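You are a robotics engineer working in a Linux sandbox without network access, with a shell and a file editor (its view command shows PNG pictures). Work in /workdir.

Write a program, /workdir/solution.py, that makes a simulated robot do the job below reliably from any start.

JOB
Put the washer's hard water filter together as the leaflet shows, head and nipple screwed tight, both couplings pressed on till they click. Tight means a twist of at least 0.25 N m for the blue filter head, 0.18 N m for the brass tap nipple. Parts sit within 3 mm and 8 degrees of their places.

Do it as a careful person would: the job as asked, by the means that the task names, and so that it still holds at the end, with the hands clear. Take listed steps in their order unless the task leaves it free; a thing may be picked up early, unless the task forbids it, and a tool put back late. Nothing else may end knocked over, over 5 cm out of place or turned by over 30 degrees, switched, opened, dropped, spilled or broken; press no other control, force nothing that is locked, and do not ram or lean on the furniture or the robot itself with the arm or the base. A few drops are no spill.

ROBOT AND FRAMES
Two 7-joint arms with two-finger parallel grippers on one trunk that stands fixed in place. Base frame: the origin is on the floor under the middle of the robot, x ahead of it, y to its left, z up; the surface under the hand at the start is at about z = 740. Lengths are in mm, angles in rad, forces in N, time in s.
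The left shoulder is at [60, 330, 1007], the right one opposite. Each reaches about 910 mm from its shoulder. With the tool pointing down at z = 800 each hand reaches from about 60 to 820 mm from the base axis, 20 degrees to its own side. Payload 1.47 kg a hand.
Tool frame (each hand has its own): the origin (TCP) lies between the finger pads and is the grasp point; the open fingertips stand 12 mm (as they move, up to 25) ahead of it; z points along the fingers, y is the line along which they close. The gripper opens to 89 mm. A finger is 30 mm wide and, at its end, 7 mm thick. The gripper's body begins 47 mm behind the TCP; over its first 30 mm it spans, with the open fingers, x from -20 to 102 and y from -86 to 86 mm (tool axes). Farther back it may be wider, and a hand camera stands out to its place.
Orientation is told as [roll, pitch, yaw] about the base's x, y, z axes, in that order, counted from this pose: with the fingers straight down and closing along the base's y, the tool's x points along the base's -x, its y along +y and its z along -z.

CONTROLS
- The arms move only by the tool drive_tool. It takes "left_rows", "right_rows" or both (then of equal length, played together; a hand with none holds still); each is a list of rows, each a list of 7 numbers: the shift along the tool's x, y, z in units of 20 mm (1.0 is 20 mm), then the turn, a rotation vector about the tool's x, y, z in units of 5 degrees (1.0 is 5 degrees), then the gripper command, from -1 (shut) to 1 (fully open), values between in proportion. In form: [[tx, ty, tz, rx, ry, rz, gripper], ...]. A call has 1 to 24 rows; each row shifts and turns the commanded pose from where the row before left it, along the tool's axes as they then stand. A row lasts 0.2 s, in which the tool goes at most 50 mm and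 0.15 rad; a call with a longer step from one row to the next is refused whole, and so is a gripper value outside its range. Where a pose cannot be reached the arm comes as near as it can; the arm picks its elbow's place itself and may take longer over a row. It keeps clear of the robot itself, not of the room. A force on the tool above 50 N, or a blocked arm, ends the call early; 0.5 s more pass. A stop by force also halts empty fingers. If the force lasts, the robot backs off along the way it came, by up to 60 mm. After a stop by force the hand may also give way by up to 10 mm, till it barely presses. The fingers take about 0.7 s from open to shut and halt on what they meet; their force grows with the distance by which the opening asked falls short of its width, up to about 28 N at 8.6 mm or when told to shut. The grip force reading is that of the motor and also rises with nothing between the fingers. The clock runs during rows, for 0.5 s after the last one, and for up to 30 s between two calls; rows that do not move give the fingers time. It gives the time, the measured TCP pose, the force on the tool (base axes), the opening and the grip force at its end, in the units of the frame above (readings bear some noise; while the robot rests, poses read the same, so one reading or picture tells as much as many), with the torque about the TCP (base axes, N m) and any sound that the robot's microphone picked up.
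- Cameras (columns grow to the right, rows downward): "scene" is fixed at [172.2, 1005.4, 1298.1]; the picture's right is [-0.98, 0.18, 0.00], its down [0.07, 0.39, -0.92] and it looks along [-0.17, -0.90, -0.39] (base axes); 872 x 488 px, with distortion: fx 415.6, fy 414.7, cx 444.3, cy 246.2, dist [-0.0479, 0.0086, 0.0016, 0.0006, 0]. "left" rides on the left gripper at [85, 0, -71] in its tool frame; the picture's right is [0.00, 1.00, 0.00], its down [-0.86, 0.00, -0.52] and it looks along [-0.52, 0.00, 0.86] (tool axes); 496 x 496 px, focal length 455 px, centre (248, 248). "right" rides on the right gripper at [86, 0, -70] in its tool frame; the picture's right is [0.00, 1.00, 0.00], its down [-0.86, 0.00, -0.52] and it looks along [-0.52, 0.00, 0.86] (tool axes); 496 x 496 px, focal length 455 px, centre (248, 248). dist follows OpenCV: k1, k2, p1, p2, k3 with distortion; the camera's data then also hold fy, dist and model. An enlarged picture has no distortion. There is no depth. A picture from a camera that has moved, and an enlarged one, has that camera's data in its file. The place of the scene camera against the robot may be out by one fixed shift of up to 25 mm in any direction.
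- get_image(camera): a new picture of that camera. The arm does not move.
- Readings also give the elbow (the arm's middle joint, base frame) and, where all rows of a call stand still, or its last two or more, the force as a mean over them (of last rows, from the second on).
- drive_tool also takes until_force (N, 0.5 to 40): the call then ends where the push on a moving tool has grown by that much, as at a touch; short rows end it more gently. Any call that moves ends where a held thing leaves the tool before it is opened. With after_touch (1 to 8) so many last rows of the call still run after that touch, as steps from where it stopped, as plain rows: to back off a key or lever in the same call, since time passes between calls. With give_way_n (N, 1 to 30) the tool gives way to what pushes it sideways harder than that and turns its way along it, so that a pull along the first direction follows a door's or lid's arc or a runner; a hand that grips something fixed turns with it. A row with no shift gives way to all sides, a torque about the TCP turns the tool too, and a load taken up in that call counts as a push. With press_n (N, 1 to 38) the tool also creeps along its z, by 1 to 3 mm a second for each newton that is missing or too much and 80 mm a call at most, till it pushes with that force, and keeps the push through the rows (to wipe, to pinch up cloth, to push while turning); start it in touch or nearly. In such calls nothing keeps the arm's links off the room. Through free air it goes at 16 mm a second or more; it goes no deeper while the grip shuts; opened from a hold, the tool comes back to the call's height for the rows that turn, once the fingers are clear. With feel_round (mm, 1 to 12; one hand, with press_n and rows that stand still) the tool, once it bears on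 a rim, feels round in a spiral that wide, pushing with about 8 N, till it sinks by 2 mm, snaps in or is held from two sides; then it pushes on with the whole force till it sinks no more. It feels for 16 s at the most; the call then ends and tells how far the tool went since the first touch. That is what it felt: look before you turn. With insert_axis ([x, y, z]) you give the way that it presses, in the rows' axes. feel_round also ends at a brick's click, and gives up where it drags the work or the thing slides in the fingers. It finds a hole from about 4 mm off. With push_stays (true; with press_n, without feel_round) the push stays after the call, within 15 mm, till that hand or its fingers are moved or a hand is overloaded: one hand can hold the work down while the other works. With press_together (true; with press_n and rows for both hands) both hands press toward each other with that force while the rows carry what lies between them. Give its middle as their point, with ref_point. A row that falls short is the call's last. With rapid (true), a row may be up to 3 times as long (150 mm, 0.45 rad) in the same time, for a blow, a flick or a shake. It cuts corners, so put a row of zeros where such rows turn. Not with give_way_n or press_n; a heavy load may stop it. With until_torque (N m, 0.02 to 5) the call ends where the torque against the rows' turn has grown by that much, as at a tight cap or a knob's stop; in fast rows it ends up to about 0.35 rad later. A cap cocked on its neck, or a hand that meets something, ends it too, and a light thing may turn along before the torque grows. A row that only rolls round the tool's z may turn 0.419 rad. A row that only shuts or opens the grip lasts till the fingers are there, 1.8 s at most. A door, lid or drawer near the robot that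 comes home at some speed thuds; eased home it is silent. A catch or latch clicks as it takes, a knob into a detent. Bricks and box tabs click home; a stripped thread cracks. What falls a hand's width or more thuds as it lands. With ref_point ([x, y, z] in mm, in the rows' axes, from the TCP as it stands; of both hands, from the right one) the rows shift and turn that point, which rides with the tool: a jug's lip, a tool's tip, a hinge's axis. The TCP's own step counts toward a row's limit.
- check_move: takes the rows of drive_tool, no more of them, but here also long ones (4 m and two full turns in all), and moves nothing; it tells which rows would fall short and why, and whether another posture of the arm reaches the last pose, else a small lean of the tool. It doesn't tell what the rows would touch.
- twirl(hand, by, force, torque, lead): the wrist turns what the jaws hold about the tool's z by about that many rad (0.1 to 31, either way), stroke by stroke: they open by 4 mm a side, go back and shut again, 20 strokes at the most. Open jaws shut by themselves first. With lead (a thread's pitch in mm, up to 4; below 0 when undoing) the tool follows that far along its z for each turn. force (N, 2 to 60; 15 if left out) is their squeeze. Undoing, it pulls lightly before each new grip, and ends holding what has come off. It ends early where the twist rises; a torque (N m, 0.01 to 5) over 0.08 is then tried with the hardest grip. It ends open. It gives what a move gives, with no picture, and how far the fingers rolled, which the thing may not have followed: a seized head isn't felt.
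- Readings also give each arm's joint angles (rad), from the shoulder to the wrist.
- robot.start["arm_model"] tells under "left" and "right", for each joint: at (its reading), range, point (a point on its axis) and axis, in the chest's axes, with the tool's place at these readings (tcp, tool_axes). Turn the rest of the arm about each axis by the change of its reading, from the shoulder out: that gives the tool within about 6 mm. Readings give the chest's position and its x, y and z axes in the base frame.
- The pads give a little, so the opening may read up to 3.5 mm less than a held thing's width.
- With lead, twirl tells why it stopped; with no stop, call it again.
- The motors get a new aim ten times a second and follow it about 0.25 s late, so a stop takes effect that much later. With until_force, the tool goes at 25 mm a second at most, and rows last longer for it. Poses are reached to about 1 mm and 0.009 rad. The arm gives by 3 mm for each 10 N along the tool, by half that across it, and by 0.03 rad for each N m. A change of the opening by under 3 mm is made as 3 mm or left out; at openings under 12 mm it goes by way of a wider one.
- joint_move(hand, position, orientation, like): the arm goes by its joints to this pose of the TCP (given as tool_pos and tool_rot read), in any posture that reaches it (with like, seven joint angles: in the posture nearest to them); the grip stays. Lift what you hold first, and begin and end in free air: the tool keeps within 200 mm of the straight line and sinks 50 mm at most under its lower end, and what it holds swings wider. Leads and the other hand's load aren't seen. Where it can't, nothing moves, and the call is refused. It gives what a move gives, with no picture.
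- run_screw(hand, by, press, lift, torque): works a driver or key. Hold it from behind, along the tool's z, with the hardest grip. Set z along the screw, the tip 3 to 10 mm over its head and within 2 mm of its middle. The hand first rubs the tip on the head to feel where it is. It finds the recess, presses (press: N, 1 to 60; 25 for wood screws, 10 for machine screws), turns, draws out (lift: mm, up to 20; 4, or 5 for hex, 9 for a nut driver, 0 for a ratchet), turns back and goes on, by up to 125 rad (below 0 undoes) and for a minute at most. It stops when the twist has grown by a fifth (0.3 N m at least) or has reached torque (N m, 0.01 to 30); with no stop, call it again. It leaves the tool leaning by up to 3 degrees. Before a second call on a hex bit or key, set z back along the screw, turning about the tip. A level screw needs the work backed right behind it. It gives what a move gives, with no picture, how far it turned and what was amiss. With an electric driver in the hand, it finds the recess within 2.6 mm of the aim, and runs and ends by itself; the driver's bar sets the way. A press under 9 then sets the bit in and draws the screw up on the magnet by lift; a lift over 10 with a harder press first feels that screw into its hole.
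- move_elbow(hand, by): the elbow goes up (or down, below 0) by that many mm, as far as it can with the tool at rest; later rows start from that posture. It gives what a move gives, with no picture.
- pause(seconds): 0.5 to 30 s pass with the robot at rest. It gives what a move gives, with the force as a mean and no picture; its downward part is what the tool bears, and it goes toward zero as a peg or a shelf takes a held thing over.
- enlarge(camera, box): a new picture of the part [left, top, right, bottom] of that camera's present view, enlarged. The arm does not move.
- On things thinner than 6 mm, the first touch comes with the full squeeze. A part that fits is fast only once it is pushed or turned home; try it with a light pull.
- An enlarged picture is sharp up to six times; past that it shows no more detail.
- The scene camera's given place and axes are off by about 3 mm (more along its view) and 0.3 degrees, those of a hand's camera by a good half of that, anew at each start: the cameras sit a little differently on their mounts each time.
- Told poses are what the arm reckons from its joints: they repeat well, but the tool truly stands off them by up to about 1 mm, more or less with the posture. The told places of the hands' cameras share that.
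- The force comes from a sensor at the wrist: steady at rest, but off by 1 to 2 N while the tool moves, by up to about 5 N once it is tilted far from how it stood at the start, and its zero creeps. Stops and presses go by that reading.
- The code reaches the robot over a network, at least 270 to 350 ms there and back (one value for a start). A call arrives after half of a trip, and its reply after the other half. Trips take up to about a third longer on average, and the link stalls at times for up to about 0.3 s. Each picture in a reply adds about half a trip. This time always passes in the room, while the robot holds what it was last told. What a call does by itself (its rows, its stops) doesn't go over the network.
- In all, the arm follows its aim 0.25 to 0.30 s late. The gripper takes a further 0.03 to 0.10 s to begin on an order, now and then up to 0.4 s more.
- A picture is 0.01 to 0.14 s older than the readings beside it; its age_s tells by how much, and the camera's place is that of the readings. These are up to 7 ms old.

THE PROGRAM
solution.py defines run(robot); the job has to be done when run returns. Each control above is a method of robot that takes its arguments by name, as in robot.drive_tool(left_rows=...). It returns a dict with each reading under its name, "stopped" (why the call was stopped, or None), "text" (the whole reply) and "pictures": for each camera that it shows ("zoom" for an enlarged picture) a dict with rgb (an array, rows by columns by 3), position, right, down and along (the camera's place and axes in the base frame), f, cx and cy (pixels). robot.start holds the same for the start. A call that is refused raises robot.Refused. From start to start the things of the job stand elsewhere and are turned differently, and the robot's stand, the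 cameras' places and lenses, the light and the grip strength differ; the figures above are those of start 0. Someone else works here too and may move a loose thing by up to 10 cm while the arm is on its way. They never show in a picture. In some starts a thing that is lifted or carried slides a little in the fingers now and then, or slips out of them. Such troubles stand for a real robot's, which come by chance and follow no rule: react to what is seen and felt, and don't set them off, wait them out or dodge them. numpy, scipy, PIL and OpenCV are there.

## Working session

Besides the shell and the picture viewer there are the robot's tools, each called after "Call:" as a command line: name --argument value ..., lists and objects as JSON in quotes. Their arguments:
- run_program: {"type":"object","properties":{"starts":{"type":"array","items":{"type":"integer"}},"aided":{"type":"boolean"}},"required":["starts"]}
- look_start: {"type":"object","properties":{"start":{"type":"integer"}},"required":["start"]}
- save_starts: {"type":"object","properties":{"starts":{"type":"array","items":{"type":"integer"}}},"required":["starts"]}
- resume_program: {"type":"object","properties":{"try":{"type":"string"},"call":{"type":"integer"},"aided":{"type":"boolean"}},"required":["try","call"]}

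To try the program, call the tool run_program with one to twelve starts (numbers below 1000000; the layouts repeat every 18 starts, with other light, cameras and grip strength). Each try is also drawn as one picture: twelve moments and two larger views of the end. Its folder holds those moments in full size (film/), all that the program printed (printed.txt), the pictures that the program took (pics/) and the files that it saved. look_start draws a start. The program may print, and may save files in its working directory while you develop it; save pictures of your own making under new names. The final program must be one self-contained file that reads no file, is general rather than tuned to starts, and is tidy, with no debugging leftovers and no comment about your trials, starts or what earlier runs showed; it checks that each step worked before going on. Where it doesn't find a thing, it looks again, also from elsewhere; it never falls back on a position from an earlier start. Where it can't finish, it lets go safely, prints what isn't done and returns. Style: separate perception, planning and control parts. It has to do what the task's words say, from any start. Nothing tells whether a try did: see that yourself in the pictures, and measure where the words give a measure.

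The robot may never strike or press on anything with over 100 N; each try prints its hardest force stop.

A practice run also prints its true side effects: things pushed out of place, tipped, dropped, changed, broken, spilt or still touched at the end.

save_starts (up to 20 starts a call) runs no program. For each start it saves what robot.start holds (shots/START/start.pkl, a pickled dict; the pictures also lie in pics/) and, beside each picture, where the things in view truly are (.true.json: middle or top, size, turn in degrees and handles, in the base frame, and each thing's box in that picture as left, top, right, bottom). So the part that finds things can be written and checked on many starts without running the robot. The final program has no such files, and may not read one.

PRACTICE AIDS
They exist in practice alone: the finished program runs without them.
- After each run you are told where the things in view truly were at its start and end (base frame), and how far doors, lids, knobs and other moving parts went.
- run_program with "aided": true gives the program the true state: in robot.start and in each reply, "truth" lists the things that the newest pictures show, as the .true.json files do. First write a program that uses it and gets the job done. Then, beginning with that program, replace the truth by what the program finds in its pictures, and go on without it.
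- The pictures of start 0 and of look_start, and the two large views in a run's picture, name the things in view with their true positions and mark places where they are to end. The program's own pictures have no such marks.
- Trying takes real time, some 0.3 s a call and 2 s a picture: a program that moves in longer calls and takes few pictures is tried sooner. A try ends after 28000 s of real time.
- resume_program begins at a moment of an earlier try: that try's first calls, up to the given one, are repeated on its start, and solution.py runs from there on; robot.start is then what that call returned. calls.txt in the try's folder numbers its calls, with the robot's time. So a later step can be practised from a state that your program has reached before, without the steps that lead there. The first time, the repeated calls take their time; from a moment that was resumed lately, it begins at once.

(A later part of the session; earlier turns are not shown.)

Call:
run_program --starts '[365,372,373,374,375,376,377,378,379,380,381,382]'

```text
start 365: the program ran to its end; ended at 1044 s after 465 calls; force stops 0; side effects: none; picture: runs/067_start365/film.png
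truly, at the start (base frame, mm): clear filter bowl middle [700.0, -211.0, 791.0], turned -115.0 degrees; steel strainer middle [650.0, 156.0, 746.0], turned -124.0 degrees; white pleated cartridge middle [703.0, 90.0, 758.0], turned 7.0 degrees; green divider middle [539.0, -118.0, 746.0], turned -80.0 degrees; orange descaler cartridge middle [646.0, 245.0, 753.0], turned -144.0 degrees; black sealing ring middle [754.0, -6.0, 755.0], turned -72.0 degrees; red screen washer middle [563.0, -385.0, 747.0], turned 87.0 degrees; blue filter head middle [615.0, -41.0, 755.0], turned 134.0 degrees; brass tap nipple middle [500.0, -218.0, 754.0], turned 157.0 degrees; yellow hose coupling middle [605.0, -133.0, 752.0], turned -81.0 degrees; grey hose coupling middle [603.0, -428.0, 752.0], turned -145.0 degrees; wooden ring rest middle [754.0, -6.0, 746.0], turned -72.0 degrees
truly, at the end (base frame, mm): clear filter bowl middle [546.0, 83.0, 791.0], turned 72.0 degrees; steel strainer middle [540.0, 65.0, 758.0], turned -147.0 degrees; white pleated cartridge middle [540.0, 65.0, 782.0], turned 7.0 degrees; green divider middle [540.0, 65.0, 806.0], turned -86.0 degrees; orange descaler cartridge middle [540.0, 65.0, 825.0], turned -146.0 degrees; black sealing ring middle [540.0, 65.0, 828.0], turned -79.0 degrees; blue filter head middle [539.0, 64.0, 846.0], turned 111.0 degrees; yellow hose coupling middle [539.0, 64.0, 898.0], turned 134.0 degrees; grey hose coupling middle [557.0, 118.0, 775.0], turned 75.0 degrees
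Trying again: the filter bowl has slipped.
Trying again: the tap nipple has slipped.
Trying again: the yellow coupling has slipped.
The filter is put together.

start 372: the program ran to its end; ended at 973 s after 429 calls; force stops 0; side effects: none; picture: runs/067_start372/film.png
truly, at the start (base frame, mm): clear filter bowl middle [508.0, -300.0, 791.0], turned 99.0 degrees; steel strainer middle [556.0, 55.0, 746.0], turned -25.0 degrees; white pleated cartridge middle [455.0, 23.0, 758.0], turned 173.0 degrees; green divider middle [439.0, -47.0, 746.0], turned -24.0 degrees; orange descaler cartridge middle [659.0, -246.0, 753.0], turned 178.0 degrees; black sealing ring middle [558.0, -87.0, 755.0], turned -94.0 degrees; red screen washer middle [376.0, -409.0, 747.0], turned -71.0 degrees; blue filter head middle [488.0, -448.0, 755.0], turned -47.0 degrees; brass tap nipple middle [609.0, -510.0, 754.0], turned 134.0 degrees; yellow hose coupling middle [519.0, -174.0, 752.0], turned 111.0 degrees; grey hose coupling middle [433.0, -114.0, 752.0], turned -65.0 degrees; wooden ring rest middle [558.0, -87.0, 746.0], turned -94.0 degrees; leaflet middle [810.0, -171.0, 873.0], turned -90.0 degrees
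truly, at the end (base frame, mm): clear filter bowl middle [444.0, 162.0, 791.0], turned 73.0 degrees; steel strainer middle [439.0, 143.0, 758.0], turned -10.0 degrees; white pleated cartridge middle [439.0, 143.0, 782.0], turned 169.0 degrees; green divider middle [439.0, 143.0, 806.0], turned -21.0 degrees; orange descaler cartridge middle [439.0, 143.0, 825.0], turned -106.0 degrees; black sealing ring middle [438.0, 143.0, 828.0], turned -76.0 degrees; yellow hose coupling middle [439.0, 143.0, 898.0], turned -77.0 degrees; grey hose coupling middle [455.0, 197.0, 775.0], turned -62.0 degrees
Trying again: the orange cartridge has slipped.
The filter is put together.

start 373: the program ran to its end; ended at 948 s after 421 calls; force stops 0; side effects: none; picture: runs/067_start373/film.png
truly, at the start (base frame, mm): clear filter bowl middle [562.0, -154.0, 791.0], turned 52.0 degrees; steel strainer middle [626.0, 74.0, 746.0], turned 143.0 degrees; white pleated cartridge middle [524.0, 90.0, 758.0], turned -138.0 degrees; green divider middle [354.0, 16.0, 746.0], turned 86.0 degrees; orange descaler cartridge middle [349.0, -229.0, 753.0], turned 37.0 degrees; black sealing ring middle [554.0, -28.0, 755.0], turned -115.0 degrees; red screen washer middle [564.0, -266.0, 747.0], turned 65.0 degrees; blue filter head middle [396.0, -52.0, 755.0], turned -176.0 degrees; brass tap nipple middle [480.0, -402.0, 754.0], turned 15.0 degrees; yellow hose coupling middle [685.0, -410.0, 752.0], turned 24.0 degrees; grey hose coupling middle [580.0, -359.0, 752.0], turned -119.0 degrees; wooden ring rest middle [554.0, -28.0, 746.0], turned -115.0 degrees
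truly, at the end (base frame, mm): clear filter bowl middle [409.0, 135.0, 791.0], turned 70.0 degrees; steel strainer middle [402.0, 116.0, 758.0], turned 151.0 degrees; white pleated cartridge middle [402.0, 116.0, 782.0], turned -149.0 degrees; green divider middle [402.0, 116.0, 806.0], turned 88.0 degrees; black sealing ring middle [403.0, 116.0, 828.0], turned -111.0 degrees; blue filter head middle [402.0, 116.0, 846.0], turned 170.0 degrees; grey hose coupling middle [421.0, 169.0, 775.0], turned -66.0 degrees
The filter is put together.

start 374: the program ran to its end; ended at 963 s after 427 calls; force stops 0; side effects: none; picture: runs/067_start374/film.png
truly, at the start (base frame, mm): clear filter bowl middle [363.0, -96.0, 791.0], turned -15.0 degrees; steel strainer middle [439.0, -242.0, 746.0], turned -74.0 degrees; white pleated cartridge middle [355.0, -5.0, 758.0], turned 7.0 degrees; green divider middle [508.0, -163.0, 746.0], turned -20.0 degrees; orange descaler cartridge middle [482.0, -54.0, 753.0], turned -169.0 degrees; black sealing ring middle [630.0, 86.0, 755.0], turned -117.0 degrees; red screen washer middle [581.0, -204.0, 747.0], turned -148.0 degrees; blue filter head middle [627.0, -280.0, 755.0], turned -86.0 degrees; brass tap nipple middle [608.0, -106.0, 754.0], turned -15.0 degrees; yellow hose coupling middle [335.0, -396.0, 752.0], turned -118.0 degrees; grey hose coupling middle [370.0, -199.0, 752.0], turned 150.0 degrees; wooden ring rest middle [630.0, 86.0, 746.0], turned -117.0 degrees; leaflet middle [811.0, -72.0, 873.0], turned -94.0 degrees
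truly, at the end (base frame, mm): clear filter bowl middle [447.0, 98.0, 791.0], turned 78.0 degrees; steel strainer middle [443.0, 78.0, 758.0], turned -74.0 degrees; white pleated cartridge middle [443.0, 78.0, 782.0], turned 7.0 degrees; green divider middle [443.0, 78.0, 806.0], turned -7.0 degrees; orange descaler cartridge middle [443.0, 78.0, 825.0], turned -162.0 degrees; black sealing ring middle [443.0, 78.0, 828.0], turned -117.0 degrees; blue filter head middle [443.0, 78.0, 846.0], turned -95.0 degrees; brass tap nipple middle [443.0, 78.0, 872.0], turned -93.0 degrees; yellow hose coupling middle [443.0, 78.0, 898.0], turned -72.0 degrees; grey hose coupling middle [454.0, 133.0, 775.0], turned 33.0 degrees
The filter is put together.

start 375: the program ran to its end; ended at 912 s after 411 calls; force stops 0; side effects: none; picture: runs/067_start375/film.png
truly, at the start (base frame, mm): clear filter bowl middle [563.0, -153.0, 791.0], turned 83.0 degrees; steel strainer middle [388.0, -145.0, 746.0], turned 91.0 degrees; white pleated cartridge middle [531.0, 224.0, 758.0], turned 39.0 degrees; green divider middle [407.0, -210.0, 746.0], turned -133.0 degrees; orange descaler cartridge middle [652.0, -81.0, 753.0], turned -39.0 degrees; black sealing ring middle [646.0, 10.0, 755.0], turned -61.0 degrees; red screen washer middle [510.0, -366.0, 747.0], turned 88.0 degrees; blue filter head middle [425.0, -47.0, 755.0], turned -168.0 degrees; brass tap nipple middle [640.0, -240.0, 754.0], turned -24.0 degrees; yellow hose coupling middle [506.0, -305.0, 752.0], turned -113.0 degrees; grey hose coupling middle [645.0, -316.0, 752.0], turned -40.0 degrees; wooden ring rest middle [646.0, 10.0, 746.0], turned -61.0 degrees; leaflet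 middle [864.0, -77.0, 873.0], turned -93.0 degrees
truly, at the end (base frame, mm): clear filter bowl middle [471.0, 103.0, 791.0], turned 73.0 degrees; steel strainer middle [465.0, 84.0, 758.0], turned 84.0 degrees; white pleated cartridge middle [465.0, 84.0, 782.0], turned 34.0 degrees; green divider middle [466.0, 84.0, 806.0], turned -104.0 degrees; orange descaler cartridge middle [465.0, 84.0, 825.0], turned -43.0 degrees; black sealing ring middle [465.0, 85.0, 828.0], turned -60.0 degrees; blue filter head middle [465.0, 84.0, 846.0], turned -177.0 degrees; brass tap nipple middle [465.0, 84.0, 872.0], turned -56.0 degrees; yellow hose coupling middle [465.0, 84.0, 898.0], turned 95.0 degrees; grey hose coupling middle [482.0, 137.0, 775.0], turned -2.0 degrees
The filter is put together.

start 376: the program ran to its end; ended at 1013 s after 446 calls; force stops 0; side effects: none; picture: runs/067_start376/film.png
truly, at the start (base frame, mm): clear filter bowl middle [569.0, -373.0, 791.0], turned -110.0 degrees; steel strainer middle [374.0, -199.0, 746.0], turned 130.0 degrees; white pleated cartridge middle [378.0, 74.0, 758.0], turned -22.0 degrees; green divider middle [295.0, -79.0, 746.0], turned -161.0 degrees; orange descaler cartridge middle [486.0, -158.0, 753.0], turned -66.0 degrees; black sealing ring middle [480.0, 33.0, 755.0], turned -94.0 degrees; red screen washer middle [356.0, -317.0, 747.0], turned -84.0 degrees; blue filter head middle [421.0, -69.0, 755.0], turned 68.0 degrees; brass tap nipple middle [282.0, -387.0, 754.0], turned -13.0 degrees; yellow hose coupling middle [440.0, -272.0, 752.0], turned -65.0 degrees; grey hose coupling middle [528.0, -52.0, 752.0], turned -144.0 degrees; wooden ring rest middle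 [480.0, 33.0, 746.0], turned -94.0 degrees
truly, at the end (base frame, mm): clear filter bowl middle [367.0, 200.0, 791.0], turned 76.0 degrees; steel strainer middle [362.0, 181.0, 758.0], turned 108.0 degrees; white pleated cartridge middle [362.0, 180.0, 782.0], turned -24.0 degrees; green divider middle [362.0, 180.0, 806.0], turned -165.0 degrees; orange descaler cartridge middle [362.0, 180.0, 825.0], turned -73.0 degrees; black sealing ring middle [362.0, 181.0, 828.0], turned -103.0 degrees; blue filter head middle [362.0, 181.0, 846.0], turned 58.0 degrees; grey hose coupling middle [376.0, 235.0, 775.0], turned -32.0 degrees; white guide roller middle [540.0, 520.0, 748.0], turned -90.0 degrees; white guide roller middle [540.0, 470.0, 748.0], turned -90.0 degrees; white guide roller middle [540.0, 420.0, 748.0], turned -90.0 degrees
Trying again: the fingers missed the tap nipple.
Trying again: the tap nipple is not where it was.
Trying again: the tap nipple has slipped.
The filter is put together.

start 377: the program ran to its end; ended at 955 s after 411 calls; force stops 1, the hardest at 50 N; side effects: none; picture: runs/067_start377/film.png
truly, at the start (base frame, mm): clear filter bowl middle [402.0, -53.0, 791.0], turned -22.0 degrees; steel strainer middle [407.0, -203.0, 746.0], turned -70.0 degrees; white pleated cartridge middle [397.0, 179.0, 758.0], turned 128.0 degrees; green divider middle [495.0, 106.0, 746.0], turned 16.0 degrees; orange descaler cartridge middle [634.0, -99.0, 753.0], turned -28.0 degrees; black sealing ring middle [583.0, 34.0, 755.0], turned -98.0 degrees; red screen washer middle [604.0, -272.0, 747.0], turned -65.0 degrees; blue filter head middle [527.0, -402.0, 755.0], turned 49.0 degrees; brass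 tap nipple middle [476.0, -263.0, 754.0], turned -26.0 degrees; yellow hose coupling middle [557.0, -186.0, 752.0], turned 151.0 degrees; grey hose coupling middle [556.0, -114.0, 752.0], turned -76.0 degrees; wooden ring rest middle [583.0, 34.0, 746.0], turned -98.0 degrees; leaflet middle [780.0, -45.0, 873.0], turned -88.0 degrees; white guide roller middle [590.0, 420.0, 748.0], turned -90.0 degrees
truly, at the end (base frame, mm): clear filter bowl middle [446.0, -23.0, 791.0], turned 73.0 degrees; steel strainer middle [440.0, -42.0, 758.0], turned -74.0 degrees; white pleated cartridge middle [440.0, -42.0, 782.0], turned 136.0 degrees; green divider middle [440.0, -42.0, 806.0], turned 15.0 degrees; orange descaler cartridge middle [440.0, -41.0, 825.0], turned -33.0 degrees; black sealing ring middle [440.0, -42.0, 828.0], turned -103.0 degrees; blue filter head middle [440.0, -42.0, 846.0], turned 39.0 degrees; brass tap nipple middle [440.0, -42.0, 872.0], turned 104.0 degrees; yellow hose coupling middle [440.0, -42.0, 898.0], turned 74.0 degrees; grey hose coupling middle [456.0, 12.0, 775.0], turned 134.0 degrees
Trying again: the fingers missed the steel strainer.
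Trying again: the steel strainer is not where it was.
Trying again: the filter head has slipped.
The filter is put together.

start 378: the program ran to its end; ended at 915 s after 412 calls; force stops 0; side effects: none; picture: runs/067_start378/film.png
truly, at the start (base frame, mm): clear filter bowl middle [519.0, -184.0, 791.0], turned 158.0 degrees; steel strainer middle [378.0, -144.0, 746.0], turned 96.0 degrees; white pleated cartridge middle [436.0, -304.0, 758.0], turned -18.0 degrees; green divider middle [726.0, 39.0, 746.0], turned 151.0 degrees; orange descaler cartridge middle [394.0, 40.0, 753.0], turned -152.0 degrees; black sealing ring middle [543.0, -73.0, 755.0], turned -83.0 degrees; red screen washer middle [549.0, -495.0, 747.0], turned 160.0 degrees; blue filter head middle [634.0, -202.0, 755.0], turned -14.0 degrees; brass tap nipple middle [356.0, -380.0, 754.0], turned 145.0 degrees; yellow hose coupling middle [373.0, -299.0, 752.0], turned -140.0 degrees; grey hose coupling middle [439.0, -394.0, 752.0], turned -134.0 degrees; wooden ring rest middle [543.0, -73.0, 746.0], turned -83.0 degrees
truly, at the end (base frame, mm): clear filter bowl middle [508.0, 78.0, 791.0], turned 72.0 degrees; steel strainer middle [502.0, 59.0, 758.0], turned 115.0 degrees; white pleated cartridge middle [502.0, 58.0, 782.0], turned 2.0 degrees; green divider middle [502.0, 58.0, 806.0], turned 152.0 degrees; orange descaler cartridge middle [502.0, 59.0, 825.0], turned -156.0 degrees; black sealing ring middle [502.0, 59.0, 828.0], turned -76.0 degrees; blue filter head middle [502.0, 59.0, 846.0], turned -20.0 degrees; brass tap nipple middle [502.0, 59.0, 872.0], turned -107.0 degrees; yellow hose coupling middle [502.0, 59.0, 898.0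], turned 101.0 degrees; grey hose coupling middle [519.0, 112.0, 775.0], turned -77.0 degrees
The filter is put together.

start 379: the program ran to its end; ended at 913 s after 413 calls; force stops 0; side effects: none; picture: runs/067_start379/film.png
truly, at the start (base frame, mm): clear filter bowl middle [410.0, -29.0, 791.0], turned 119.0 degrees; steel strainer middle [657.0, -140.0, 746.0], turned -144.0 degrees; white pleated cartridge middle [466.0, 210.0, 758.0], turned -83.0 degrees; green divider middle [405.0, -309.0, 746.0], turned -61.0 degrees; orange descaler cartridge middle [448.0, 105.0, 753.0], turned 14.0 degrees; black sealing ring middle [554.0, 54.0, 755.0], turned -90.0 degrees; red screen washer middle [561.0, -92.0, 747.0], turned -81.0 degrees; blue filter head middle [521.0, -156.0, 755.0], turned -173.0 degrees; brass tap nipple middle [390.0, -167.0, 754.0], turned -122.0 degrees; yellow hose coupling middle [489.0, -326.0, 752.0], turned -106.0 degrees; grey hose coupling middle [615.0, -241.0, 752.0], turned -144.0 degrees; wooden ring rest middle [554.0, 54.0, 746.0], turned -90.0 degrees; leaflet middle [835.0, -89.0, 873.0], turned -93.0 degrees
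truly, at the end (base frame, mm): clear filter bowl middle [432.0, -25.0, 791.0], turned 74.0 degrees; steel strainer middle [427.0, -44.0, 758.0], turned -160.0 degrees; white pleated cartridge middle [426.0, -44.0, 782.0], turned -81.0 degrees; green divider middle [426.0, -44.0, 806.0], turned -63.0 degrees; orange descaler cartridge middle [427.0, -45.0, 825.0], turned 15.0 degrees; black sealing ring middle [426.0, -45.0, 828.0], turned -90.0 degrees; red screen washer middle [427.0, -45.0, 857.0], turned -88.0 degrees; blue filter head middle [427.0, -44.0, 846.0], turned 179.0 degrees; brass tap nipple middle [427.0, -44.0, 872.0], turned 46.0 degrees; grey hose coupling middle [442.0, 10.0, 775.0], turned 178.0 degrees
Trying again: the views of the bowl do not agree.
Trying again: the views of the bowl do not agree.
The filter is put together.

start 380: the program ran to its end; ended at 881 s after 381 calls; force stops 0; side effects: none; picture: runs/067_start380/film.png
truly, at the start (base frame, mm): clear filter bowl middle [487.0, -245.0, 791.0], turned -97.0 degrees; steel strainer middle [621.0, -30.0, 746.0], turned 12.0 degrees; white pleated cartridge middle [395.0, 6.0, 758.0], turned 134.0 degrees; green divider middle [518.0, 36.0, 746.0], turned 99.0 degrees; orange descaler cartridge middle [634.0, 185.0, 753.0], turned 106.0 degrees; black sealing ring middle [610.0, 77.0, 755.0], turned -82.0 degrees; red screen washer middle [549.0, -69.0, 747.0], turned -42.0 degrees; blue filter head middle [678.0, -250.0, 755.0], turned -15.0 degrees; brass tap nipple middle [679.0, -73.0, 754.0], turned 85.0 degrees; yellow hose coupling middle [501.0, -346.0, 752.0], turned 24.0 degrees; grey hose coupling middle [394.0, -89.0, 752.0],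 turned 152.0 degrees; wooden ring rest middle [610.0, 77.0, 746.0], turned -82.0 degrees; white guide roller middle [640.0, 420.0, 748.0], turned -90.0 degrees
truly, at the end (base frame, mm): clear filter bowl middle [446.0, 138.0, 791.0], turned 72.0 degrees; steel strainer middle [440.0, 119.0, 758.0], turned 19.0 degrees; white pleated cartridge middle [440.0, 119.0, 782.0], turned 129.0 degrees; green divider middle [440.0, 119.0, 806.0], turned 103.0 degrees; orange descaler cartridge middle [440.0, 119.0, 825.0], turned 101.0 degrees; black sealing ring middle [440.0, 119.0, 828.0], turned -84.0 degrees; red screen washer middle [441.0, 119.0, 857.0], turned -47.0 degrees; blue filter head middle [440.0, 119.0, 846.0], turned -26.0 degrees; brass tap nipple middle [440.0, 119.0, 872.0], turned -135.0 degrees; yellow hose coupling middle [440.0, 119.0, 898.0], turned 90.0 degrees; grey hose coupling middle [458.0, 172.0, 775.0], turned 148.0 degrees
The filter is put together.

start 381: the program ran to its end; ended at 935 s after 423 calls; force stops 0; side effects: none; picture: runs/067_start381/film.png
truly, at the start (base frame, mm): clear filter bowl middle [427.0, -190.0, 791.0], turned 178.0 degrees; steel strainer middle [597.0, -159.0, 746.0], turned -6.0 degrees; white pleated cartridge middle [421.0, 139.0, 758.0], turned 92.0 degrees; green divider middle [458.0, 62.0, 746.0], turned -132.0 degrees; orange descaler cartridge middle [541.0, 236.0, 753.0], turned -10.0 degrees; black sealing ring middle [571.0, 31.0, 755.0], turned -74.0 degrees; red screen washer middle [475.0, -271.0, 747.0], turned -19.0 degrees; blue filter head middle [404.0, -81.0, 755.0], turned -97.0 degrees; brass tap nipple middle [616.0, -211.0, 754.0], turned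 177.0 degrees; yellow hose coupling middle [438.0, -383.0, 752.0], turned 170.0 degrees; grey hose coupling middle [586.0, -359.0, 752.0], turned -152.0 degrees; wooden ring rest middle [571.0, 31.0, 746.0], turned -74.0 degrees; leaflet middle [825.0, -19.0, 873.0], turned -70.0 degrees
truly, at the end (base frame, mm): clear filter bowl middle [376.0, 49.0, 791.0], turned 76.0 degrees; steel strainer middle [372.0, 30.0, 758.0], turned 8.0 degrees; white pleated cartridge middle [372.0, 30.0, 782.0], turned 87.0 degrees; green divider middle [371.0, 30.0, 806.0], turned -130.0 degrees; orange descaler cartridge middle [371.0, 30.0, 825.0], turned -13.0 degrees; black sealing ring middle [371.0, 29.0, 828.0], turned -73.0 degrees; blue filter head middle [372.0, 30.0, 846.0], turned -110.0 degrees; brass tap nipple middle [372.0, 30.0, 872.0], turned 22.0 degrees; yellow hose coupling middle [372.0, 30.0, 898.0], turned 50.0 degrees; grey hose coupling middle [385.0, 85.0, 775.0], turned 30.0 degrees
The filter is put together.

start 382: the program ran to its end; ended at 942 s after 399 calls; force stops 0; side effects: none; picture: runs/067_start382/film.png
truly, at the start (base frame, mm): clear filter bowl middle [603.0, -294.0, 791.0], turned -89.0 degrees; steel strainer middle [609.0, -168.0, 746.0], turned 10.0 degrees; white pleated cartridge middle [487.0, -291.0, 758.0], turned -59.0 degrees; green divider middle [670.0, -218.0, 746.0], turned -1.0 degrees; orange descaler cartridge middle [504.0, -206.0, 753.0], turned 176.0 degrees; black sealing ring middle [652.0, -1.0, 755.0], turned -69.0 degrees; red screen washer middle [693.0, -492.0, 747.0], turned 164.0 degrees; blue filter head middle [510.0, -437.0, 755.0], turned 42.0 degrees; brass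 tap nipple middle [756.0, -292.0, 754.0], turned -52.0 degrees; yellow hose coupling middle [476.0, -41.0, 752.0], turned 95.0 degrees; grey hose coupling middle [517.0, -141.0, 752.0], turned -164.0 degrees; wooden ring rest middle [652.0, -1.0, 746.0], turned -69.0 degrees
truly, at the end (base frame, mm): clear filter bowl middle [526.0, 78.0, 791.0], turned 74.0 degrees; steel strainer middle [521.0, 58.0, 758.0], turned 4.0 degrees; white pleated cartridge middle [521.0, 59.0, 782.0], turned -65.0 degrees; green divider middle [521.0, 59.0, 806.0], turned -5.0 degrees; orange descaler cartridge middle [521.0, 59.0, 825.0], turned 177.0 degrees; black sealing ring middle [521.0, 58.0, 828.0], turned -61.0 degrees; yellow hose coupling middle [521.0, 58.0, 898.0], turned 76.0 degrees; grey hose coupling middle [536.0, 112.0, 775.0], turned -105.0 degrees
The filter is put together.
```

```bash
cd /workdir && cp solution.py bak/solution_clean_g.py && cp -r src bak/src_067 && python3 - <<'E'
from PIL import Image, ImageDraw
import glob,os
W=250
ds=sorted(glob.glob('runs/067_start*'))
im=Image.new('RGB',(W*6,W*4))
for i,d in enumerate(ds):
    fs=sorted(glob.glob(d+'/pics/*.png'),key=lambda f:int(os.path.basename(f).split('_')[0]))
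    # the last inspection (grey coupling) and the last wide picture
    import json
    last=fs[-1]
    # picture of the yellow coupling on top: the last zoom before the final wide picture
    wide=[k for k,f in enumerate(fs) if 'zoom' not in f][-1]
    for j,f in enumerate((fs[wide-1],last)):
        p=Image.open(f).convert('RGB').resize((W,W))
        ImageDraw.Draw(p).text((3,3),d[-3:]+' '+os.path.basename(f),fill=(255,255,0))
        k=2*i+j
        im.paste(p,((k%6)*W,(k//6)*W))
im.save('/tmp/end067.png')
E
grep -n -i "stop\|force" runs/067_start377/calls.txt | head; cmp solution.py runs/067_start382/solution.py && echo same
```

```text
same
```

View /tmp/end067.png

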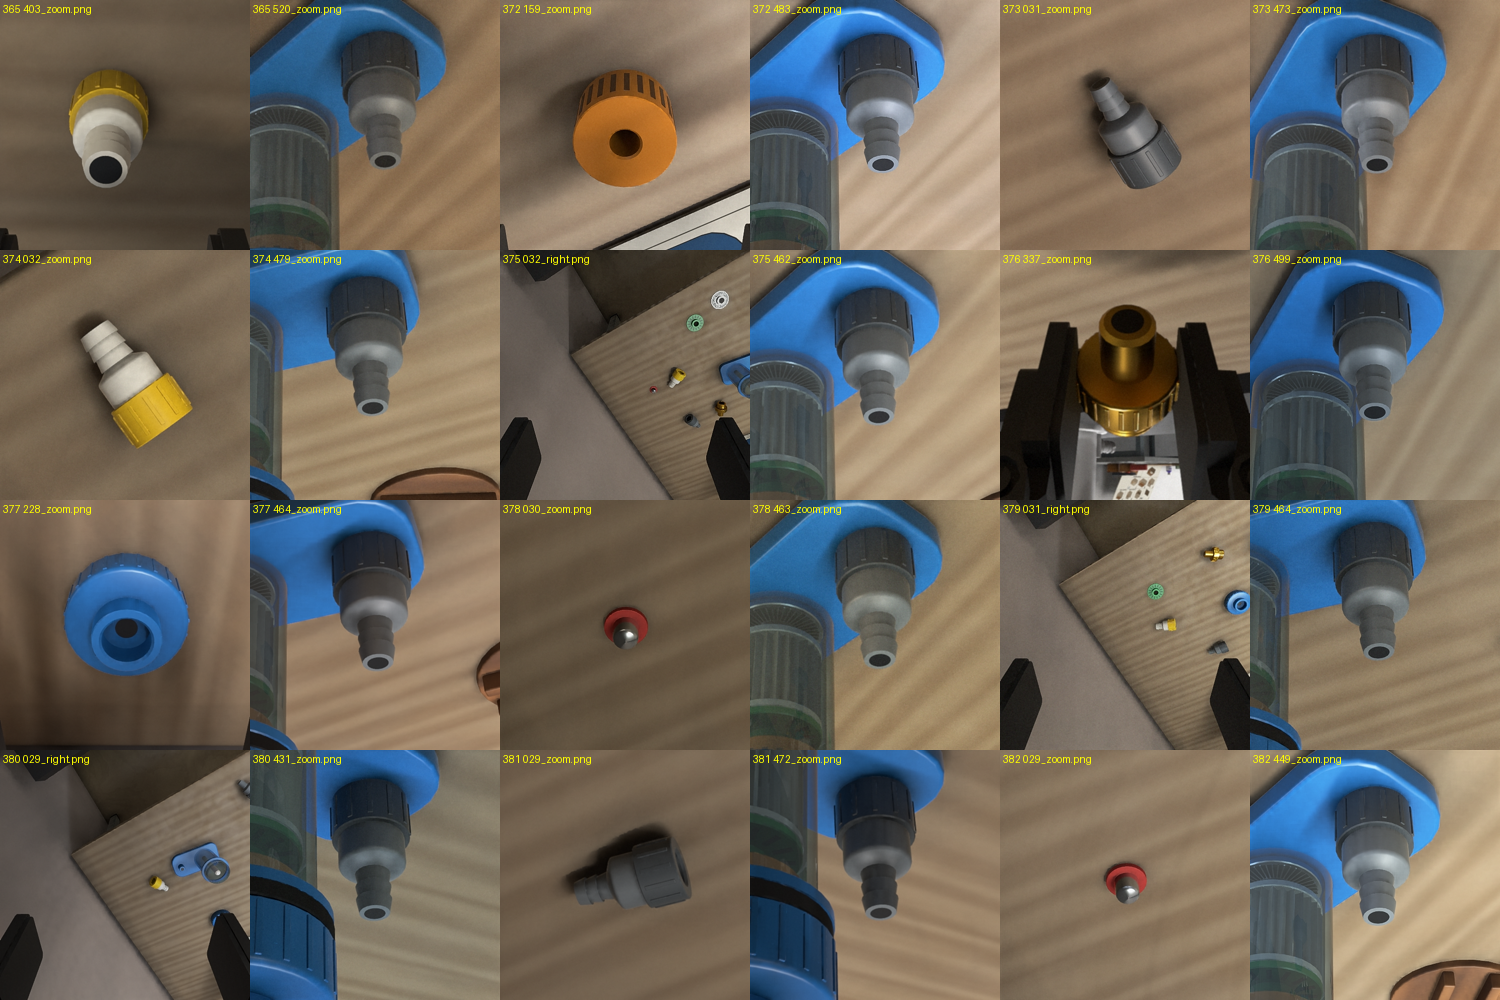

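View /workdir/runs/067_start377/film.png

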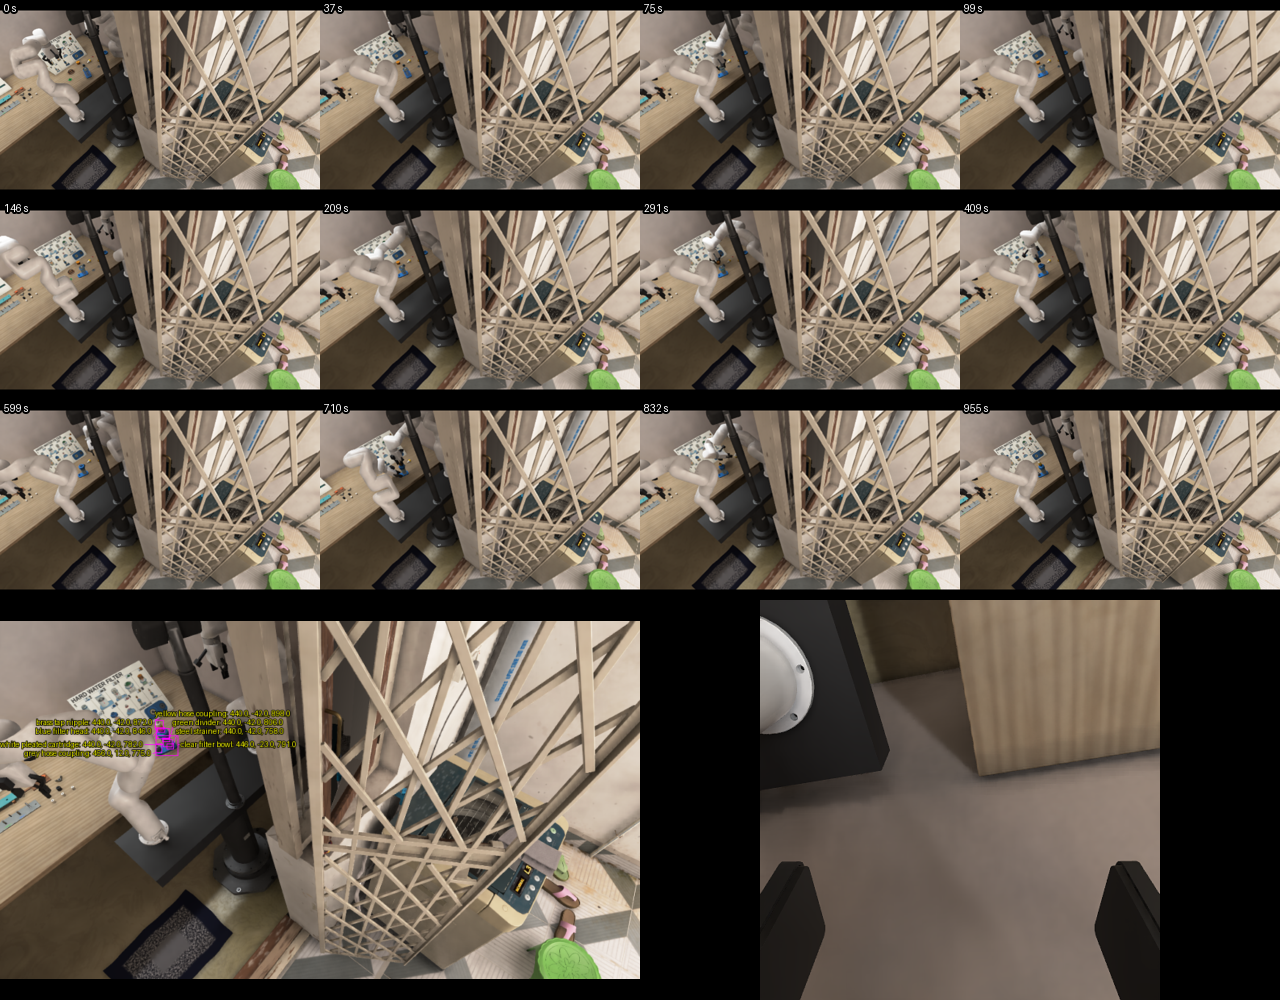

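```bash
cd /workdir && python3 - <<'E'
from PIL import Image, ImageDraw
import glob,os
W=170
im=Image.new('RGB',(W*9,W*6))
for i,s in enumerate((373,376,379)):
    d=f'runs/067_start{s}'
    fs=sorted(glob.glob(d+'/pics/*.png'),key=lambda f:int(os.path.basename(f).split('_')[0]))[-18:]
    for j,f in enumerate(fs):
        p=Image.open(f).convert('RGB').resize((W,W))
        ImageDraw.Draw(p).text((3,3),f'{s} '+os.path.basename(f)[:-4],fill=(255,255,0))
        im.paste(p,((j%9)*W,(2*i+j//9)*W))
im.save('/tmp/end067b.png')
E
grep -n -i "trial\|start [0-9]\|debug\|open(\|TODO" solution.py | head; awk 'length>120' solution.py | wc -l
```

```text
0
```

View /tmp/end067b.png

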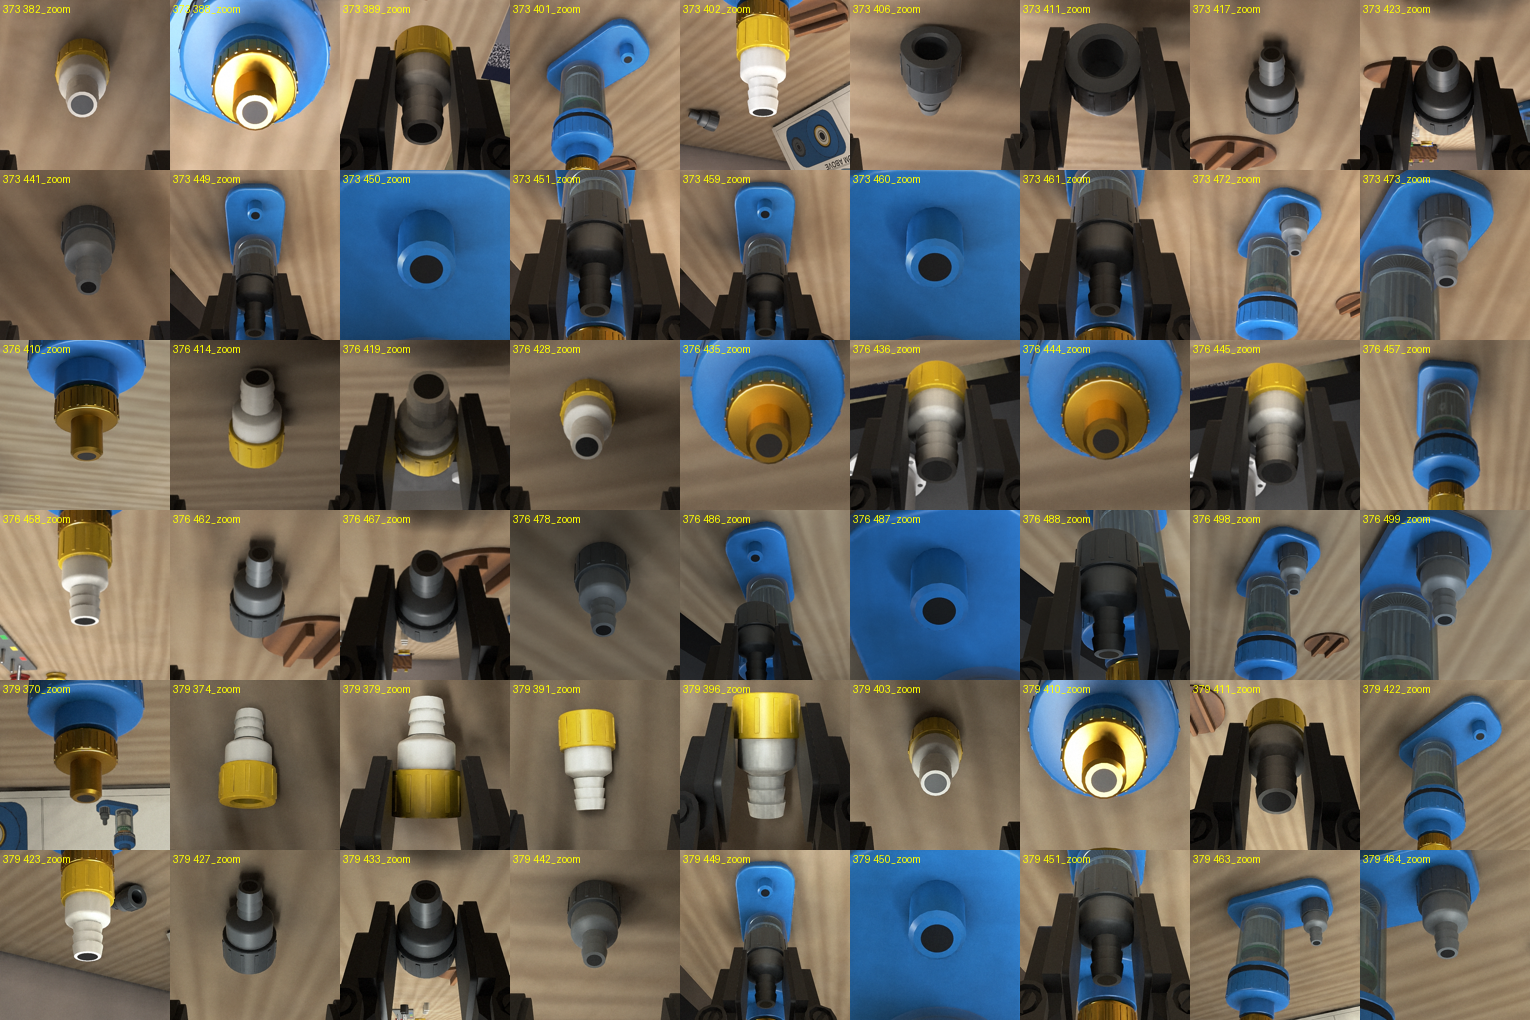

